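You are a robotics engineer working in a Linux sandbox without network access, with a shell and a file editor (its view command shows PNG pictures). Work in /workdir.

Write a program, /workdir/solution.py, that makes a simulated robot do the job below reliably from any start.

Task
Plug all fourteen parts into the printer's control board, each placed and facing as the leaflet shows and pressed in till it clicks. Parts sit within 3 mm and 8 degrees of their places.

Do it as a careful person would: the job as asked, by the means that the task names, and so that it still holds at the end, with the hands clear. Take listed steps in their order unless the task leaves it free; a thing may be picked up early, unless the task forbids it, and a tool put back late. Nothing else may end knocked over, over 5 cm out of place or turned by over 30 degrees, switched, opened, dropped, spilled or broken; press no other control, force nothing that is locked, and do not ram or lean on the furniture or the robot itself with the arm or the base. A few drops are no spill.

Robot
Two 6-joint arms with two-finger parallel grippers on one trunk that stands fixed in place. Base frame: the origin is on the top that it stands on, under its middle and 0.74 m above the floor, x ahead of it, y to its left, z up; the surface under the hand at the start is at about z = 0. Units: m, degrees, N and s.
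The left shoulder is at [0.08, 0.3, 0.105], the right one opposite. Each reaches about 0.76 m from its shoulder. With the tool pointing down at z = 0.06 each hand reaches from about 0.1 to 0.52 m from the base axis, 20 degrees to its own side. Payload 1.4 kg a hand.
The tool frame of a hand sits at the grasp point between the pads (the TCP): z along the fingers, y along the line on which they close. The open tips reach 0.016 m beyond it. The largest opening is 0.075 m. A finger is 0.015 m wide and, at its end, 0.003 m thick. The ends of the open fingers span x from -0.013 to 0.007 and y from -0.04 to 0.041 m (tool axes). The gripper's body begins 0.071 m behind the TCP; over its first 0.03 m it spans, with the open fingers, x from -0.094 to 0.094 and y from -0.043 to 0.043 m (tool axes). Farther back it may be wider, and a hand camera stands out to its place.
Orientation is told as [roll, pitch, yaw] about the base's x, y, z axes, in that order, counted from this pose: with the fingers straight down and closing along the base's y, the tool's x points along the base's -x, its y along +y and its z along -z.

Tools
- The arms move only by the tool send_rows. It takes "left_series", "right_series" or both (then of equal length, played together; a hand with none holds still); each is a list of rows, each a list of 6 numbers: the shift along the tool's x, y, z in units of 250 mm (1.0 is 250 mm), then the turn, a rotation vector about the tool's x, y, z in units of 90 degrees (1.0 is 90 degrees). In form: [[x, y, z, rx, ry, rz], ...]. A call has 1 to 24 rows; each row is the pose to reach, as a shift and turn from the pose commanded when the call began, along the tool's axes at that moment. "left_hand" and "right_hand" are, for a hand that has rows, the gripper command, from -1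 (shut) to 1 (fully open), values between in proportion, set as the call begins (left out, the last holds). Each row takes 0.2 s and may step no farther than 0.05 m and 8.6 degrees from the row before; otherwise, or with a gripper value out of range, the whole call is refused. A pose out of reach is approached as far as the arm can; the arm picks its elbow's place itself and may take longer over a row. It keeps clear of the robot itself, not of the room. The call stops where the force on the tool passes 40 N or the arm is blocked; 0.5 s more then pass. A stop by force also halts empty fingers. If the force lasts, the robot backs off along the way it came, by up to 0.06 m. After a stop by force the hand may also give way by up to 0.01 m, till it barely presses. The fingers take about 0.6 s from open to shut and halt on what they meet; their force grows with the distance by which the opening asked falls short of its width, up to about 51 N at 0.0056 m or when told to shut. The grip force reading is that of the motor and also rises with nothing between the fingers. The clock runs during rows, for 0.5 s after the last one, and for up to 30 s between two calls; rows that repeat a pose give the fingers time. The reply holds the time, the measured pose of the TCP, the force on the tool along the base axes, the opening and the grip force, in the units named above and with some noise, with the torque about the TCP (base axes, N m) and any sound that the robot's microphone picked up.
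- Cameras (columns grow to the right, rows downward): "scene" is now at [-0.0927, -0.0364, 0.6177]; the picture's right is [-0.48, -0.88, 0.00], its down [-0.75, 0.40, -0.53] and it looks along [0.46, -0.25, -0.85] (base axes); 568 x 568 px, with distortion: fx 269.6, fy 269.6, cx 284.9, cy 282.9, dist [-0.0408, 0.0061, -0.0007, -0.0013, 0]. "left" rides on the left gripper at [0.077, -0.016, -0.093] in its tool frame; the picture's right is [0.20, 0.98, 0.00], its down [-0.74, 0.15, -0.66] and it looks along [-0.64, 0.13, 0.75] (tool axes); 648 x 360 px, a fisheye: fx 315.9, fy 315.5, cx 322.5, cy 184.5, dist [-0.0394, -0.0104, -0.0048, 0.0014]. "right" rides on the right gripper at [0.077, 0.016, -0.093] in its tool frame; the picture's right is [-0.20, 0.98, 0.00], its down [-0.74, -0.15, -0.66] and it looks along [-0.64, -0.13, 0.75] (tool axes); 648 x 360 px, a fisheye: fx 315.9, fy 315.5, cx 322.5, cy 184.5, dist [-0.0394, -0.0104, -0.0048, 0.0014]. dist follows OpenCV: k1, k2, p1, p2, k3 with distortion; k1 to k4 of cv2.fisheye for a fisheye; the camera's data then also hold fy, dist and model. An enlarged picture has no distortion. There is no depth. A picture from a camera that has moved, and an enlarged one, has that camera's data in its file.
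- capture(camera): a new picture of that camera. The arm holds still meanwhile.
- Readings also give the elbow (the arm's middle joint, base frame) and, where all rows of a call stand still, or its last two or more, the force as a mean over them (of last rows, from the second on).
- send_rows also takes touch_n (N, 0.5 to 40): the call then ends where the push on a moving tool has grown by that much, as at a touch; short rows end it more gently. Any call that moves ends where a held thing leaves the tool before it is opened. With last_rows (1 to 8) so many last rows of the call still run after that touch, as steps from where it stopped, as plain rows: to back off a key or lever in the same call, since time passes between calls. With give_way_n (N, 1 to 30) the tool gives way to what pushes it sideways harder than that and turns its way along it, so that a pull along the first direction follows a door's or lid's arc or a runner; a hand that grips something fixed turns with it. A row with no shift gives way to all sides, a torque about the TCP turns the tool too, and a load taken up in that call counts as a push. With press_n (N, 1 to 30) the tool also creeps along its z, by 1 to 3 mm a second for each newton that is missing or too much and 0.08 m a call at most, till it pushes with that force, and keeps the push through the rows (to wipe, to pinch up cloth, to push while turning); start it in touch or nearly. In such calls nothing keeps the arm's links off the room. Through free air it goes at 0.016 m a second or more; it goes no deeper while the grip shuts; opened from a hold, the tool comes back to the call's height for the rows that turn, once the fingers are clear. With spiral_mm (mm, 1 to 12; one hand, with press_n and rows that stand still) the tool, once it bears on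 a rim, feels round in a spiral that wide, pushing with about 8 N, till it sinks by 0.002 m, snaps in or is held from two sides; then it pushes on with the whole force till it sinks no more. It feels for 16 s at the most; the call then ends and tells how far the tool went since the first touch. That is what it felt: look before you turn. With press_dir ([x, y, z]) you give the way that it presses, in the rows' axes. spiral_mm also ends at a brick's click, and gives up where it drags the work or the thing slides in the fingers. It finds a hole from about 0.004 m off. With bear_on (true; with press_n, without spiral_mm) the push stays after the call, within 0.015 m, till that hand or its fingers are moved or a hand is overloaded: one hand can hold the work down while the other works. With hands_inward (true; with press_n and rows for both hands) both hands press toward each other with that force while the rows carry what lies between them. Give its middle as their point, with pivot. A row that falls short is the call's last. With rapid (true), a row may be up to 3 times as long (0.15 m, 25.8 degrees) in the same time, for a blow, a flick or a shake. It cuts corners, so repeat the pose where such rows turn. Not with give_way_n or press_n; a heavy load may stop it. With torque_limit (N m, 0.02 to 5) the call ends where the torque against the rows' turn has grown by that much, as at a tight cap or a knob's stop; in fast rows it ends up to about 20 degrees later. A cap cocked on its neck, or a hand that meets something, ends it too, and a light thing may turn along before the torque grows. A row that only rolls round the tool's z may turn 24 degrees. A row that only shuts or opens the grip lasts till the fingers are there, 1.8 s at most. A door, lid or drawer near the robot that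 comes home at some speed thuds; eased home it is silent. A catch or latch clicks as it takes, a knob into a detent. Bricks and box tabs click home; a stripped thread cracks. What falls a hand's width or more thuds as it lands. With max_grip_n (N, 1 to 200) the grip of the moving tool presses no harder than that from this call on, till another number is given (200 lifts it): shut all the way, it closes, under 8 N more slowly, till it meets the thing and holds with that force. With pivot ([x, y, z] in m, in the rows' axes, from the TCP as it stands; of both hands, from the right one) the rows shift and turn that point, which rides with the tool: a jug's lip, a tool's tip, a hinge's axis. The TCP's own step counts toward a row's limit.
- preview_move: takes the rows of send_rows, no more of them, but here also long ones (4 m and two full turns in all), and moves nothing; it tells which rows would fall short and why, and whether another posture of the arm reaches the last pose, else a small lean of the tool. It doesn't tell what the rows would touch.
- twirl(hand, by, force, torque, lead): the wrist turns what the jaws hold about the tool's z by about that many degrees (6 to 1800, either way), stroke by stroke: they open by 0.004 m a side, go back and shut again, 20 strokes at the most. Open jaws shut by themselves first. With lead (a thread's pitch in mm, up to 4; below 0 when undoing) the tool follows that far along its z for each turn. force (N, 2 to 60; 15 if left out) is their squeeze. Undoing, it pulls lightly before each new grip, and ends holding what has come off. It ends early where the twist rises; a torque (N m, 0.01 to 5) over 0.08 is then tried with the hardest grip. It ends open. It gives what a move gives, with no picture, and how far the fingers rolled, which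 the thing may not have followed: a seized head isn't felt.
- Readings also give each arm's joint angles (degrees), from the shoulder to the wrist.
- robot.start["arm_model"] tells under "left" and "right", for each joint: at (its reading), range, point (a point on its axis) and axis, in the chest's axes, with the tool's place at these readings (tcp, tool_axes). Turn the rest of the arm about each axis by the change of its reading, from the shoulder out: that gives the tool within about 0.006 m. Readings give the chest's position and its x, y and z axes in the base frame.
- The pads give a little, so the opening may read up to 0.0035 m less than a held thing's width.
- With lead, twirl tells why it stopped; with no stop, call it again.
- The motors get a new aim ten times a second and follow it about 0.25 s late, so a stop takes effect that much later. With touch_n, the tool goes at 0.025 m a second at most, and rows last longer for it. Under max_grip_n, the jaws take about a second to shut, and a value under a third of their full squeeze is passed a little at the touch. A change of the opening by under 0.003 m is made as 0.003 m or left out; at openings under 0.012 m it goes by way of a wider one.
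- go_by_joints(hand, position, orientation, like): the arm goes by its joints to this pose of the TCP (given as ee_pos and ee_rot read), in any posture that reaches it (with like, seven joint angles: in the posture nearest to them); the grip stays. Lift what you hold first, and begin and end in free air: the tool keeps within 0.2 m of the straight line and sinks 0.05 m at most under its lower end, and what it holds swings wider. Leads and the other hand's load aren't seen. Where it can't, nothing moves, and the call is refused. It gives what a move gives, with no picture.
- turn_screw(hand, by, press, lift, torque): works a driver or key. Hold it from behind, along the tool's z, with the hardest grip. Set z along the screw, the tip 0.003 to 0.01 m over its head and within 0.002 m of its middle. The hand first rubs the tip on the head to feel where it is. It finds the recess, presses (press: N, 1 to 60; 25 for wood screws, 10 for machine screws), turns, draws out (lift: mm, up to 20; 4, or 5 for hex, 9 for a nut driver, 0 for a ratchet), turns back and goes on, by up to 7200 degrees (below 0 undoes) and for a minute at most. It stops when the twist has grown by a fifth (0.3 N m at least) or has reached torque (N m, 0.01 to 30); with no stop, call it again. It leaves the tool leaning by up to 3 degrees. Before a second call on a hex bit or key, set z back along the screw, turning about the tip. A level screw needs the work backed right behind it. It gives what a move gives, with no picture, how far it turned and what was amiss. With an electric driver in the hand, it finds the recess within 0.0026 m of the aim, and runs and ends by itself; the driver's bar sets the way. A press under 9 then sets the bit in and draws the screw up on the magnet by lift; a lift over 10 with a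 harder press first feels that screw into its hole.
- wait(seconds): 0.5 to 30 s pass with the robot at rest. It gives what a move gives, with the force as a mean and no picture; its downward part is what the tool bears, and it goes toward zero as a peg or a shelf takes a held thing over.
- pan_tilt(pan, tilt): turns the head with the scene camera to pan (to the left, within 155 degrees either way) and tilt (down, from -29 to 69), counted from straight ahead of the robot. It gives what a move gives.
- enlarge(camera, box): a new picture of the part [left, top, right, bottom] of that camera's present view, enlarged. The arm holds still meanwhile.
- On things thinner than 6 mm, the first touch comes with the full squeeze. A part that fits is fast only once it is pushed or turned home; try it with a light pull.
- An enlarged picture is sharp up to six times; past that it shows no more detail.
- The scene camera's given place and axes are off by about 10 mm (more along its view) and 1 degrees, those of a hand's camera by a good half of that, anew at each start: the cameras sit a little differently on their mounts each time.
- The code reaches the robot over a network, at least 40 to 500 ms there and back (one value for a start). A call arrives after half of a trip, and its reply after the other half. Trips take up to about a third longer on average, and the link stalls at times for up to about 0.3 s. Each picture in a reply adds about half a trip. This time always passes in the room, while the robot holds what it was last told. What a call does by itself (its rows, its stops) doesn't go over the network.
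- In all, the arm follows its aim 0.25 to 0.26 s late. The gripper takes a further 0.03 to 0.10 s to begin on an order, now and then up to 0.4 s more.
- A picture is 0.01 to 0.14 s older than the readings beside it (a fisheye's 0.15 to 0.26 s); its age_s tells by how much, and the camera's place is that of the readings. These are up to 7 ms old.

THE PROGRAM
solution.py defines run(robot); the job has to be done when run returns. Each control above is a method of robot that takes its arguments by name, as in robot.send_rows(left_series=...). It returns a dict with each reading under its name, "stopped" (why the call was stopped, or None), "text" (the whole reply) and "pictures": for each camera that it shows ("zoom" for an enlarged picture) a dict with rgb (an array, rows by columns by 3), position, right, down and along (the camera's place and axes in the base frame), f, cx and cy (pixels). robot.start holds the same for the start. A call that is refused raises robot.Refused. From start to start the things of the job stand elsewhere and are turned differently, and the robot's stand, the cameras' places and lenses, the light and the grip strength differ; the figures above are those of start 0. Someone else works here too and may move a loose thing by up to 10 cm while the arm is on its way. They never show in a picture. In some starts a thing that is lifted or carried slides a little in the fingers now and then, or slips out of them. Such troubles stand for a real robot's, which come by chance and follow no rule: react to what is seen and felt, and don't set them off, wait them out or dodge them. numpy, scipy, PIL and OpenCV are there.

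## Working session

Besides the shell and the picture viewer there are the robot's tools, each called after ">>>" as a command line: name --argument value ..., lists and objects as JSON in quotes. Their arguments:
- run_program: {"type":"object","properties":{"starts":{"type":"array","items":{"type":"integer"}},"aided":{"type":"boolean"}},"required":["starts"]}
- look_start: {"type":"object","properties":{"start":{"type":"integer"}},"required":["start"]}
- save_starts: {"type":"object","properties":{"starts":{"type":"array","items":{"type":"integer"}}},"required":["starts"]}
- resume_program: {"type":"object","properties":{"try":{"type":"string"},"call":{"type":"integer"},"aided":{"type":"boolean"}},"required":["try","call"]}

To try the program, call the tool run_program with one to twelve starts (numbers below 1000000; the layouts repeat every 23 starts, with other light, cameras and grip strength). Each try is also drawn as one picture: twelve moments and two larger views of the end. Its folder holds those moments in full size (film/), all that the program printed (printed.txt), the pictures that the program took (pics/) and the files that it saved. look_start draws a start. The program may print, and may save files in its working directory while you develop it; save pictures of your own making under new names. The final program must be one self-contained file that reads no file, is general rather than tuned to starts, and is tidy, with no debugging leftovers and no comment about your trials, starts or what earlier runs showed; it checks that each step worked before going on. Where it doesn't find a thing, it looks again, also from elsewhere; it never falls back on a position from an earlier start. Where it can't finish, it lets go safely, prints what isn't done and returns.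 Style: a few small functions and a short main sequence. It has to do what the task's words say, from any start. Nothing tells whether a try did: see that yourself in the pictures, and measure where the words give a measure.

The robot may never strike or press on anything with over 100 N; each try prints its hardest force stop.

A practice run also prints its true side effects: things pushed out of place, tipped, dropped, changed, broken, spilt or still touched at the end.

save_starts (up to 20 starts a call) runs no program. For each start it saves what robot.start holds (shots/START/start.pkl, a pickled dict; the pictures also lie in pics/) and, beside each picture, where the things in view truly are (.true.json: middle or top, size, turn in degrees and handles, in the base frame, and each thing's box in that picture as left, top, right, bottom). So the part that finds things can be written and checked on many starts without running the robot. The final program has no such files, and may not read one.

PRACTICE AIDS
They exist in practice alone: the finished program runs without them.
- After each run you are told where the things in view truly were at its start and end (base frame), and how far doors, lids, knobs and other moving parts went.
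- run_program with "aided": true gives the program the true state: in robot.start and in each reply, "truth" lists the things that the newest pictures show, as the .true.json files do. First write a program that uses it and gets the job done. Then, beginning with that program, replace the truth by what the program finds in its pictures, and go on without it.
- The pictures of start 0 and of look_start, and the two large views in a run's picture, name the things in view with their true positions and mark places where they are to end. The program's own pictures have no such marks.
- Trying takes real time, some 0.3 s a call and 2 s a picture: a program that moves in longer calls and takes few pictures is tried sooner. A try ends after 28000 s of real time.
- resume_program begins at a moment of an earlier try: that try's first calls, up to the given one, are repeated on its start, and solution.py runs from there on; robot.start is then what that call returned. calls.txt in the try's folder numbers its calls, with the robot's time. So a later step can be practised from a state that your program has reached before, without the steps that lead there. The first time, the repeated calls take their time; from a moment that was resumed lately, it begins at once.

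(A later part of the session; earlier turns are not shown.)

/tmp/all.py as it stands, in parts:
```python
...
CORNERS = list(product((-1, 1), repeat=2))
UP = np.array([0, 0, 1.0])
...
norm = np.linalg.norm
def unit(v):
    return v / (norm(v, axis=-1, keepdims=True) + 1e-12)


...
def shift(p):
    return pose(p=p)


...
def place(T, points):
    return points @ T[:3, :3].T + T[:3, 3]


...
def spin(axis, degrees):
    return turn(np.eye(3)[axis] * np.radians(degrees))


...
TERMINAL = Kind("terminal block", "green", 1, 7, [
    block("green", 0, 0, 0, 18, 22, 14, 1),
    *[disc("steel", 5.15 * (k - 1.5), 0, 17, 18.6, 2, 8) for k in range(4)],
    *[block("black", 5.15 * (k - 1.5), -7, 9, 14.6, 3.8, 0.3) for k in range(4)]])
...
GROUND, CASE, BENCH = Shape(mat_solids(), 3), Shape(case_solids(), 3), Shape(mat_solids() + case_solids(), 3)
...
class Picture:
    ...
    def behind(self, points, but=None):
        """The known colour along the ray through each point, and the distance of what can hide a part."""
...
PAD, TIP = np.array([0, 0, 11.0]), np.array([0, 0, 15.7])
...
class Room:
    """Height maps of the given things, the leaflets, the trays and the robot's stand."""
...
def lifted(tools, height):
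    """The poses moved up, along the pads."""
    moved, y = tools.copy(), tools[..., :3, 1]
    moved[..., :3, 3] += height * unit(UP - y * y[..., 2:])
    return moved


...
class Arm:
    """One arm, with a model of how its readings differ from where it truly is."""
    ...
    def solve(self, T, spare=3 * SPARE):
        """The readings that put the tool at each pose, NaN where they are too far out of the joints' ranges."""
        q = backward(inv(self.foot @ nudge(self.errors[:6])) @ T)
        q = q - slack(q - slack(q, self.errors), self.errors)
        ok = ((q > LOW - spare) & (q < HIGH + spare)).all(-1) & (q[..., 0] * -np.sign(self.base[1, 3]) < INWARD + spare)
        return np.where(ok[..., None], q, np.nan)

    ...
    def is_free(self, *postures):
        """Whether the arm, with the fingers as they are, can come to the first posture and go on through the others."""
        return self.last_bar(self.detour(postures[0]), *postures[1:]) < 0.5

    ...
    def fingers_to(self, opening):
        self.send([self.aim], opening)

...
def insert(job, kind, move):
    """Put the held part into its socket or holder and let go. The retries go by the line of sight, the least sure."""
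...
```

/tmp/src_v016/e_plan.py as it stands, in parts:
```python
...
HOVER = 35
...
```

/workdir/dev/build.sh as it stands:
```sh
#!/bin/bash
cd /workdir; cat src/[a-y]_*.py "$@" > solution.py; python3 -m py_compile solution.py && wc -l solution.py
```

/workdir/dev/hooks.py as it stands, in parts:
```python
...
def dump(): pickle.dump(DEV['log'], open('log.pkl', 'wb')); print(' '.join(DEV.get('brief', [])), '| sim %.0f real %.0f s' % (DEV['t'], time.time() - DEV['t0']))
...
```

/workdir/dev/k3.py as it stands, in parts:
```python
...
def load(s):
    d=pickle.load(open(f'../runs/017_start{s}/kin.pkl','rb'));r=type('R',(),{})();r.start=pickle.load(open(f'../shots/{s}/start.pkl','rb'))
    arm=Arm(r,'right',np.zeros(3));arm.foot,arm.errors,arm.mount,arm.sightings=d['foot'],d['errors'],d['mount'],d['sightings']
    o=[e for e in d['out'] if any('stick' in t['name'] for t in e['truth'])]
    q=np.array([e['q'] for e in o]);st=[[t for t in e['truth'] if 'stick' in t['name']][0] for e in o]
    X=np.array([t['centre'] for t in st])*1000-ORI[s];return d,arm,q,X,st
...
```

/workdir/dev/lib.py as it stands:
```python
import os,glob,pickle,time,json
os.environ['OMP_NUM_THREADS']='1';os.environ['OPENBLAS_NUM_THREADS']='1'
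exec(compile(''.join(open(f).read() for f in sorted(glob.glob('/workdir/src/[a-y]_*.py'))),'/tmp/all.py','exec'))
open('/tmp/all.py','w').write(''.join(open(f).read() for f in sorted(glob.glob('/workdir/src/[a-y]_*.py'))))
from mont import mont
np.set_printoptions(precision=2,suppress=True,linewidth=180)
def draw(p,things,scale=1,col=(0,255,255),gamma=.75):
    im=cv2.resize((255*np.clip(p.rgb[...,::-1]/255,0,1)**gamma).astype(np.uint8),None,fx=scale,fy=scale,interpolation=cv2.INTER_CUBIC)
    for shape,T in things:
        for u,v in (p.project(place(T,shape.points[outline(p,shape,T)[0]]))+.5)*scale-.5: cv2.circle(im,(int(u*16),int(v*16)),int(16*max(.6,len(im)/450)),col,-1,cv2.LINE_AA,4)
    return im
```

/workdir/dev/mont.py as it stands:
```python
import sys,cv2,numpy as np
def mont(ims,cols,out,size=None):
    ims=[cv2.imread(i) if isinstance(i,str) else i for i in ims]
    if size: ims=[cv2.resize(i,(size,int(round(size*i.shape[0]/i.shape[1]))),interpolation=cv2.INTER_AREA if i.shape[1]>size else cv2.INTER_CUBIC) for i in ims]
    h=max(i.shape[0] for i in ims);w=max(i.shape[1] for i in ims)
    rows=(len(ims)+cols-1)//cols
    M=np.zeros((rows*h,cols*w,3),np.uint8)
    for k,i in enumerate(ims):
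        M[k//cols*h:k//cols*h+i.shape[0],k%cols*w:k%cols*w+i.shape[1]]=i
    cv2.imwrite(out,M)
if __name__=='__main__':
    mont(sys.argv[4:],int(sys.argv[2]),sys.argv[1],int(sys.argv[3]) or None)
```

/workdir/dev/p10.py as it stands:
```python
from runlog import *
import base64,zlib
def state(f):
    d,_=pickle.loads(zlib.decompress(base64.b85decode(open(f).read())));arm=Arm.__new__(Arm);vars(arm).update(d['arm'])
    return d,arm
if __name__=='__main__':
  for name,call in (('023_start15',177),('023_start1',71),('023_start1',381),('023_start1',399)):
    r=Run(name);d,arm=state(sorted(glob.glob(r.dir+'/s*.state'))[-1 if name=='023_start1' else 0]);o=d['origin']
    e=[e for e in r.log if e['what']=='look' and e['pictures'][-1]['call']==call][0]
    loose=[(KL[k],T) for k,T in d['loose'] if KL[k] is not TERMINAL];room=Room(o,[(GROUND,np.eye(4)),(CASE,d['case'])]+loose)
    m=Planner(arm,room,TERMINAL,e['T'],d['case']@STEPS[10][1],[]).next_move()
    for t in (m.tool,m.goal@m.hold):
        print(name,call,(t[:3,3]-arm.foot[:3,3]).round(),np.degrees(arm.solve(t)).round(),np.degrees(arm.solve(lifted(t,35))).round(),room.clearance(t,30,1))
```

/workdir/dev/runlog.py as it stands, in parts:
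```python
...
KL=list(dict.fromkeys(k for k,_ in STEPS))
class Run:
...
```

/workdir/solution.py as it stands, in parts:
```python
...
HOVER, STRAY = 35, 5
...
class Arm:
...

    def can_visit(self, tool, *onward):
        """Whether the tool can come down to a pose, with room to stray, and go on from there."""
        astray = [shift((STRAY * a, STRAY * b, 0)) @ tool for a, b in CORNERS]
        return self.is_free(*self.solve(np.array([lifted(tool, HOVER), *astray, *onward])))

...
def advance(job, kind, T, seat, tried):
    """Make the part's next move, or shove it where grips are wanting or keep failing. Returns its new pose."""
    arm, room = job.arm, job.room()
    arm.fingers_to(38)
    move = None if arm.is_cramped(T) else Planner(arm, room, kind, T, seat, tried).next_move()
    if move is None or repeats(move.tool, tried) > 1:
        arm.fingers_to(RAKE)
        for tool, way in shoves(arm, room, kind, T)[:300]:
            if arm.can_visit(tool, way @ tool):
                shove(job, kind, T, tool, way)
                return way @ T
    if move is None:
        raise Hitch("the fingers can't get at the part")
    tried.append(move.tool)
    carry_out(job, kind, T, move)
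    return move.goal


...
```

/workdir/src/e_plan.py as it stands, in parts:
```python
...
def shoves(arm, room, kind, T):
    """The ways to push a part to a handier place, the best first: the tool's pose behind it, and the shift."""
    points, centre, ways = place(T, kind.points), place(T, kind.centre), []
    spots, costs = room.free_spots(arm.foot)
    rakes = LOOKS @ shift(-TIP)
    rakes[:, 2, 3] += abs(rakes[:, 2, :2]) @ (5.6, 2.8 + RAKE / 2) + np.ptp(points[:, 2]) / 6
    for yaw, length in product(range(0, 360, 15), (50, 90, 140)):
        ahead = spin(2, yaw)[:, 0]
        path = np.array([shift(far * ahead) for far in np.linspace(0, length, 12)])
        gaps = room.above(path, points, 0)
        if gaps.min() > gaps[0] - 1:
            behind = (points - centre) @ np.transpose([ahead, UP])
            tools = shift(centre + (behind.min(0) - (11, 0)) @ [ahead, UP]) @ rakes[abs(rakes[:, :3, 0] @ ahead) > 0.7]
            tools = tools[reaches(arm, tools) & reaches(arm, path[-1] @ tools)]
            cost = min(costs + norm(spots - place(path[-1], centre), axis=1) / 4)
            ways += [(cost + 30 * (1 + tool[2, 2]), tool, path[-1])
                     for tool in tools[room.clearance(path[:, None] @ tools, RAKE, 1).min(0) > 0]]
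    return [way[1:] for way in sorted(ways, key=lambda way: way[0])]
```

>>> run_program --starts '[70]'

```text
start 70: the program ran to its end; ended at 57 s after 241 calls; force stops 0; side effects: none; picture: runs/041_start70/film.png
truly, at the start (base frame, m): stepper driver middle [0.288, -0.04, 0.016], turned 102.0 degrees; stepper driver middle [0.3, -0.095, 0.018], turned -168.0 degrees; stepper driver middle [0.237, -0.153, 0.016], turned 165.0 degrees; stepper driver middle [0.241, -0.482, 0.016], turned 24.0 degrees; stepper driver middle [0.271, -0.156, 0.02], turned 99.0 degrees; red blade fuse middle [0.43, -0.168, 0.011], turned -112.0 degrees; blue blade fuse middle [0.374, -0.085, 0.011], turned -145.0 degrees; yellow blade fuse middle [0.404, -0.324, 0.011], turned 43.0 degrees; terminal block middle [0.112, -0.248, 0.007], turned 86.0 degrees; terminal block middle [0.211, -0.074, 0.015], turned -122.0 degrees; heater relay middle [0.279, -0.559, 0.016], turned -125.0 degrees; wireless card middle [0.268, -0.52, 0.027], turned -90.0 degrees; firmware stick middle [0.213, -0.52, 0.031], turned -90.0 degrees; board fan middle [0.268, -0.605, 0.02], turned -90.0 degrees; drop off tray middle [0.458, 0.27, 0.03], turned -90.0 degrees; electronics board middle [0.298, -0.35, 0.01], turned -90.0 degrees
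truly, at the end (base frame, m): stepper driver middle [0.288, -0.04, 0.016], turned 102.0 degrees; stepper driver middle [0.3, -0.095, 0.018], turned -168.0 degrees; stepper driver middle [0.237, -0.153, 0.016], turned 165.0 degrees; stepper driver middle [0.241, -0.482, 0.016], turned 24.0 degrees; stepper driver middle [0.271, -0.156, 0.02], turned 99.0 degrees; red blade fuse middle [0.43, -0.168, 0.011], turned -112.0 degrees; blue blade fuse middle [0.374, -0.085, 0.011], turned -145.0 degrees; yellow blade fuse middle [0.404, -0.324, 0.011], turned 43.0 degrees; terminal block middle [0.112, -0.248, 0.007], turned 86.0 degrees; terminal block middle [0.211, -0.074, 0.015], turned -122.0 degrees; heater relay middle [0.279, -0.559, 0.016], turned -125.0 degrees; wireless card middle [0.268, -0.52, 0.027], turned -90.0 degrees; firmware stick middle [0.213, -0.52, 0.031], turned -90.0 degrees; board fan middle [0.268, -0.605, 0.02], turned -90.0 degrees; drop off tray middle [0.458, 0.27, 0.03], turned -90.0 degrees; electronics board middle [0.298, -0.35, 0.01], turned -90.0 degrees
```

```bash
cd /workdir; dev/build.sh; cd dev; cat > y6.py <<'E'
from lib import *
import pickle
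np.set_printoptions(precision=2,suppress=True,linewidth=200)
W=pickle.load(open('/tmp/W.pkl','rb'));out=pickle.load(open('/workdir/runs/041_start70/out.pkl','rb'))
rows=[]
for w,text in zip(W,out):
    m=re.search(r"fall short: row ([\d, ]+) \(row (\d+): the arm would meet[^;]*; short by ([\d.]+)",text)
    bad=[int(x) for x in m[1].split(',')] if m else []
    rows.append((w[0],w[2],w[1],w[4],w[5],bad,float(m[3])*1000 if m else 0,np.degrees(w[-1][1]).round()))
def cls(bad): return 'free' if not bad else 'nostray' if set(bad)<={19,20,21,22} else 'end' if set(bad)<={19,20,21,22,24} else 'start'
C=Counter((r[0],r[1],cls(r[5])) for r in rows)
for k in sorted({k[:2] for k in C}): print(k,{c:C[(*k,c)] for c in('free','nostray','end','start')})
for r in sorted(rows,key=lambda r:(r[0],r[1])):
    if cls(r[5])!='start' and r[2]==50: print(*r)
E
python3 y6.py
```

```text
1678 solution.py
(75, -5) {'free': 0, 'nostray': 0, 'end': 0, 'start': 2}
(90, -5) {'free': 0, 'nostray': 0, 'end': 0, 'start': 6}
(90, 0) {'free': 0, 'nostray': 0, 'end': 0, 'start': 4}
(105, -5) {'free': 2, 'nostray': 0, 'end': 17, 'start': 23}
(105, 0) {'free': 0, 'nostray': 0, 'end': 2, 'start': 8}
(105, 5) {'free': 0, 'nostray': 0, 'end': 0, 'start': 7}
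(120, -5) {'free': 0, 'nostray': 0, 'end': 17, 'start': 26}
(120, 0) {'free': 0, 'nostray': 0, 'end': 9, 'start': 24}
(120, 5) {'free': 0, 'nostray': 0, 'end': 4, 'start': 11}
(135, -5) {'free': 0, 'nostray': 0, 'end': 8, 'start': 8}
(135, 0) {'free': 0, 'nostray': 0, 'end': 5, 'start': 7}
(135, 5) {'free': 0, 'nostray': 0, 'end': 4, 'start': 7}
(150, -5) {'free': 0, 'nostray': 0, 'end': 12, 'start': 4}
(150, 0) {'free': 0, 'nostray': 0, 'end': 9, 'start': 3}
(150, 5) {'free': 0, 'nostray': 0, 'end': 7, 'start': 4}
105 -5 50 0.0 30.0 [19, 20, 24] 5.0 [ 37.  -8.  54.  71.  12. -71.]
105 -5 50 10.0 40.0 [] 0 [ 41.   7.  48.  73.  10. -65.]
105 -5 50 20.0 30.0 [19, 20, 24] 8.0 [ 52.   4.  50.  70.   5. -50.]
105 -5 50 -10.0 -30.0 [19, 24] 4.0 [ 25. -11.  55.  74. -11.  89.]
105 -5 50 -10.0 30.0 [24] 36.0 [ 27. -11.  55.  73.  16. -85.]
105 -5 50 -10.0 -30.0 [19, 24] 8.0 [ 34. -11.  55.  73. -13.  84.]
105 -5 50 10.0 30.0 [19, 20, 24] 7.0 [ 46.  -3.  52.  70.   8. -60.]
105 -5 50 0.0 -30.0 [19, 24] 6.0 [14. -9. 55. 72. -7. 75.]
105 -5 50 0.0 -30.0 [19, 20, 24] 8.0 [  5. -10.  56.  73.  -5.  80.]
105 -5 50 0.0 -30.0 [19, 24] 6.0 [ 24.  -8.  54.  71. -10.  70.]
105 0 50 10.0 40.0 [19, 20, 24] 7.0 [ 42.   7.  49.  73.  11. -64.]
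120 -5 50 -10.0 30.0 [19, 20, 24] 3.0 [ 36.  -9.  53.  74.  13. -91.]
120 -5 50 10.0 40.0 [24] 17.0 [ 41.   9.  47.  73.  10. -65.]
120 -5 50 -10.0 -30.0 [24] 31.0 [ 25.  -9.  53.  74. -11.  89.]
120 -5 50 -10.0 -30.0 [24] 37.0 [ 33. -10.  53.  73. -13.  84.]
120 -5 50 10.0 40.0 [19, 20, 24] 7.0 [ 51.   8.  48.  73.   7. -69.]
120 -5 50 -10.0 -40.0 [24] 39.0 [ 44.   2.  50.  75. -17.  82.]
120 -5 50 0.0 -30.0 [24] 33.0 [ 33.  -7.  53.  70. -12.  65.]
120 -5 50 0.0 -40.0 [24] 37.0 [ 46.   3.  49.  72. -17.  66.]
120 -5 50 0.0 -30.0 [24] 28.0 [ 24.  -7.  53.  71. -10.  71.]
120 -5 50 0.0 -30.0 [24] 25.0 [15. -7. 53. 72. -7. 76.]
120 -5 50 0.0 -40.0 [24] 31.0 [ 37.   5.  49.  73. -14.  71.]
120 -5 50 -10.0 -30.0 [19, 24] 5.0 [ 42. -11.  54.  72. -16.  78.]
120 0 50 0.0 -30.0 [19, 24] 5.0 [ 24.  -8.  54.  71. -10.  70.]
120 0 50 -10.0 -40.0 [20, 24] 7.0 [ 44.   1.  51.  75. -17.  83.]
120 0 50 -10.0 -30.0 [19, 24] 6.0 [ 34. -11.  54.  73. -13.  84.]
120 0 50 0.0 -40.0 [24] 42.0 [ 47.   2.  50.  72. -17.  67.]
120 0 50 10.0 40.0 [24] 31.0 [ 41.   8.  48.  73.  10. -65.]
120 0 50 -10.0 -30.0 [19, 24] 3.0 [ 25. -10.  54.  74. -11.  89.]
120 0 50 0.0 -30.0 [19, 24] 4.0 [14. -8. 54. 72. -7. 75.]
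120 5 50 0.0 -40.0 [20, 24] 9.0 [ 47.   1.  51.  72. -16.  67.]
120 5 50 -10.0 -40.0 [19, 20, 24] 4.0 [ 45.  -0.  52.  75. -16.  83.]
120 5 50 10.0 40.0 [19, 20, 24] 4.0 [ 41.   7.  49.  73.  10. -65.]
```

```bash
cd /workdir; python3 - <<'E'
import sys
sys.path.insert(0,'/workdir/dev'); from sub import *
sub(E,'''    for yaw, length in product(range(0, 360, 15), (50, 90, 140)):
        ahead = spin(2, yaw)[:, 0]
''','''    for yaw, length, aside in product(range(0, 360, 15), (50, 90, 140), (0, -5, 5, -9, 9)):
        ahead, left, _ = axes = spin(2, yaw).T
''')
sub(E,'''            behind = (points - centre) @ np.transpose([ahead, UP])
            tools = shift(centre + (behind.min(0) - (11, 0)) @ [ahead, UP]) @ rakes[abs(rakes[:, :3, 0] @ ahead) > 0.7]
''','''            behind = ((points - centre) @ axes.T).min(0) * (1, 0, 1) + (-11, aside, 0)
            tools = shift(centre + behind @ axes) @ rakes[abs(rakes[:, :3, 0] @ axes[0]) > 0.7]
''')
sub(E,'''        ahead, left, _ = axes = spin(2, yaw).T
        path = np.array([shift(far * ahead) for far in np.linspace(0, length, 12)])
''','''        axes = spin(2, yaw).T
        path = np.array([shift(far * axes[0]) for far in np.linspace(0, length, 12)])
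''')
sub(E,'''            cost = min(costs + norm(spots - place(path[-1], centre), axis=1) / 4)
''','''            cost = min(costs + norm(spots - place(path[-1], centre), axis=1) / 4) + abs(aside)
''')
E
sed -n '/^def shoves/,$p' src/e_plan.py; dev/build.sh; cd dev; cat lib.py | head; cat > y5.py <<'E'
from p10 import *
import time
r=Run('039_start70');d,arm=state(r.dir+'/s1136.state');o=d['origin']
T0=min((T for k,T in d['loose'] if KL[k] is TERMINAL),key=lambda T:norm(T[:3,3]-arm.foot[:3,3]))
loose=[(KL[k],T) for k,T in d['loose'] if KL[k] is not TERMINAL];room=Room(o,[(GROUND,np.eye(4)),(CASE,d['case'])]+loose+[(KL[k],d['case']@T) for k,T in d['seated']])
W=[]
for dx,dy in ((0,0),(-3,-3),(-5,0),(10,0)):
    T=shift((dx,dy,0))@T0;t=time.time();S=shoves(arm,room,TERMINAL,T);print(dx,dy,len(S),round(time.time()-t,1))
    for n,(tool,way) in enumerate(S[:200]):
        qs=arm.solve(np.array([lifted(tool,HOVER),*[shift((5*a,5*b,0))@tool for a,b in CORNERS],way@tool]))
        if np.isfinite(qs).all(): W.append(((dx,dy),n,way[:2,3].round(),round(np.cross(unit(way[:3,3]),place(tool,TIP)-place(T,TERMINAL.centre))[2]),qs))
pickle.dump(W,open('/tmp/W.pkl','wb'))
open('y2.py','w').write('''
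QS = np.array(%s)
def run(robot):
    import pickle
    arm = Arm(robot, 'right', np.array([258., -350, 0])); arm.fingers_to(8)
    pickle.dump([arm.is_free(*qs) for qs in QS], open('out.pkl', 'wb'))
'''%np.array([w[-1] for w in W]).round(4).tolist())
E
python3 y5.py; cd ..; dev/build.sh dev/y2.py
```

```text
def shoves(arm, room, kind, T):
    """The ways to push a part to a handier place, the best first: the tool's pose behind it, and the shift."""
    points, centre, ways = place(T, kind.points), place(T, kind.centre), []
    spots, costs = room.free_spots(arm.foot)
    rakes = LOOKS @ shift(-TIP)
    rakes[:, 2, 3] += abs(rakes[:, 2, :2]) @ (5.6, 2.8 + RAKE / 2) + np.ptp(points[:, 2]) / 6
    for yaw, length, aside in product(range(0, 360, 15), (50, 90, 140), (0, -5, 5, -9, 9)):
        axes = spin(2, yaw).T
        path = np.array([shift(far * axes[0]) for far in np.linspace(0, length, 12)])
        gaps = room.above(path, points, 0)
        if gaps.min() > gaps[0] - 1:
            behind = ((points - centre) @ axes.T).min(0) * (1, 0, 1) + (-11, aside, 0)
            tools = shift(centre + behind @ axes) @ rakes[abs(rakes[:, :3, 0] @ axes[0]) > 0.7]
            tools = tools[reaches(arm, tools) & reaches(arm, path[-1] @ tools)]
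            cost = min(costs + norm(spots - place(path[-1], centre), axis=1) / 4) + abs(aside)
            ways += [(cost + 30 * (1 + tool[2, 2]), tool, path[-1])
                     for tool in tools[room.clearance(path[:, None] @ tools, RAKE, 1).min(0) > 0]]
    return [way[1:] for way in sorted(ways, key=lambda way: way[0])]
1678 solution.py
import os,glob,pickle,time,json
os.environ['OMP_NUM_THREADS']='1';os.environ['OPENBLAS_NUM_THREADS']='1'
exec(compile(''.join(open(f).read() for f in sorted(glob.glob('/workdir/src/[a-y]_*.py'))),'/tmp/all.py','exec'))
open('/tmp/all.py','w').write(''.join(open(f).read() for f in sorted(glob.glob('/workdir/src/[a-y]_*.py'))))
from mont import mont
np.set_printoptions(precision=2,suppress=True,linewidth=180)
def draw(p,things,scale=1,col=(0,255,255),gamma=.75):
    im=cv2.resize((255*np.clip(p.rgb[...,::-1]/255,0,1)**gamma).astype(np.uint8),None,fx=scale,fy=scale,interpolation=cv2.INTER_CUBIC)
    for shape,T in things:
        for u,v in (p.project(place(T,shape.points[outline(p,shape,T)[0]]))+.5)*scale-.5: cv2.circle(im,(int(u*16),int(v*16)),int(16*max(.6,len(im)/450)),col,-1,cv2.LINE_AA,4)
0 0 722 2.9
-3 -3 593 2.6
-5 0 629 2.5
10 0 757 2.8
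1684 solution.py
```

>>> run_program --starts '[70]'

```text
start 70: the program ran to its end; ended at 189 s after 801 calls; force stops 0; side effects: none; picture: runs/042_start70/film.png
truly, at the start (base frame, m): stepper driver middle [0.288, -0.04, 0.016], turned 102.0 degrees; stepper driver middle [0.3, -0.095, 0.018], turned -168.0 degrees; stepper driver middle [0.237, -0.153, 0.016], turned 165.0 degrees; stepper driver middle [0.241, -0.482, 0.016], turned 24.0 degrees; stepper driver middle [0.271, -0.156, 0.02], turned 99.0 degrees; red blade fuse middle [0.43, -0.168, 0.011], turned -112.0 degrees; blue blade fuse middle [0.374, -0.085, 0.011], turned -145.0 degrees; yellow blade fuse middle [0.404, -0.324, 0.011], turned 43.0 degrees; terminal block middle [0.112, -0.248, 0.007], turned 86.0 degrees; terminal block middle [0.211, -0.074, 0.015], turned -122.0 degrees; heater relay middle [0.279, -0.559, 0.016], turned -125.0 degrees; wireless card middle [0.268, -0.52, 0.027], turned -90.0 degrees; firmware stick middle [0.213, -0.52, 0.031], turned -90.0 degrees; board fan middle [0.268, -0.605, 0.02], turned -90.0 degrees; drop off tray middle [0.458, 0.27, 0.03], turned -90.0 degrees; electronics board middle [0.298, -0.35, 0.01], turned -90.0 degrees
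truly, at the end (base frame, m): stepper driver middle [0.288, -0.04, 0.016], turned 102.0 degrees; stepper driver middle [0.3, -0.095, 0.018], turned -168.0 degrees; stepper driver middle [0.237, -0.153, 0.016], turned 165.0 degrees; stepper driver middle [0.241, -0.482, 0.016], turned 24.0 degrees; stepper driver middle [0.271, -0.156, 0.02], turned 99.0 degrees; red blade fuse middle [0.43, -0.168, 0.011], turned -112.0 degrees; blue blade fuse middle [0.374, -0.085, 0.011], turned -145.0 degrees; yellow blade fuse middle [0.404, -0.324, 0.011], turned 43.0 degrees; terminal block middle [0.112, -0.248, 0.007], turned 86.0 degrees; terminal block middle [0.211, -0.074, 0.015], turned -122.0 degrees; heater relay middle [0.279, -0.559, 0.016], turned -125.0 degrees; wireless card middle [0.268, -0.52, 0.027], turned -90.0 degrees; firmware stick middle [0.213, -0.52, 0.031], turned -90.0 degrees; board fan middle [0.268, -0.605, 0.02], turned -90.0 degrees; drop off tray middle [0.458, 0.27, 0.03], turned -90.0 degrees; electronics board middle [0.298, -0.35, 0.01], turned -90.0 degrees
```

```bash
cd /workdir; dev/build.sh; cd dev; python3 - <<'E'
import pickle,glob
W=pickle.load(open('/tmp/W.pkl','rb'));out=pickle.load(open('/workdir/runs/042_start70/out.pkl','rb'))
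for k in dict.fromkeys(w[0] for w in W):
    f=[(w[1],w[2].astype(int).tolist(),w[3]) for w,o in zip(W,out) if o and w[0]==k];print(k,len(f),f[:8])
E
```

```text
1678 solution.py
(0, 0) 6 [(24, [-36, 135], -5), (58, [-23, 87], -5), (70, [-13, 48], -5), (79, [-36, 135], -9), (132, [-23, 87], -9), (166, [-13, 48], -9)]
(-3, -3) 3 [(61, [-36, 135], -9), (108, [-23, 87], -9), (131, [-13, 48], -9)]
(-5, 0) 0 []
(10, 0) 30 [(9, [-36, 135], 0), (12, [23, 87], -9), (17, [0, 90], -5), (22, [-23, 87], 0), (29, [-13, 48], 0), (33, [-36, 135], -5), (34, [-36, 135], 5), (39, [0, 90], -9)]
```

```bash
cd /workdir; python3 - <<'E'
import sys
sys.path.insert(0,'/workdir/dev'); from sub import *
sub(D,'''    def can_visit(self, tool, *onward):''','''    def can_visit(self, tool, *onward, stray=STRAY):''')
sub(D,'''shift((STRAY * a, STRAY * b, 0))''','''shift((stray * a, stray * b, 0))''')
sub(H,'''        for tool, way in shoves(arm, room, kind, T)[:300]:
            if arm.can_visit(tool, way @ tool):
''','''        for stray, (tool, way) in product((STRAY, 0), shoves(arm, room, kind, T)[:300]):
            if arm.can_visit(tool, way @ tool, stray=stray):
''')
E
awk 'length>120' src/*.py; cp -r src old/src_v043; dev/build.sh; grep -n "DEV\|pickle\|open(" solution.py; python3 -m pyflakes solution.py 2>&1 | head
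```

```text
1678 solution.py
python3.13: No module named pyflakes
```

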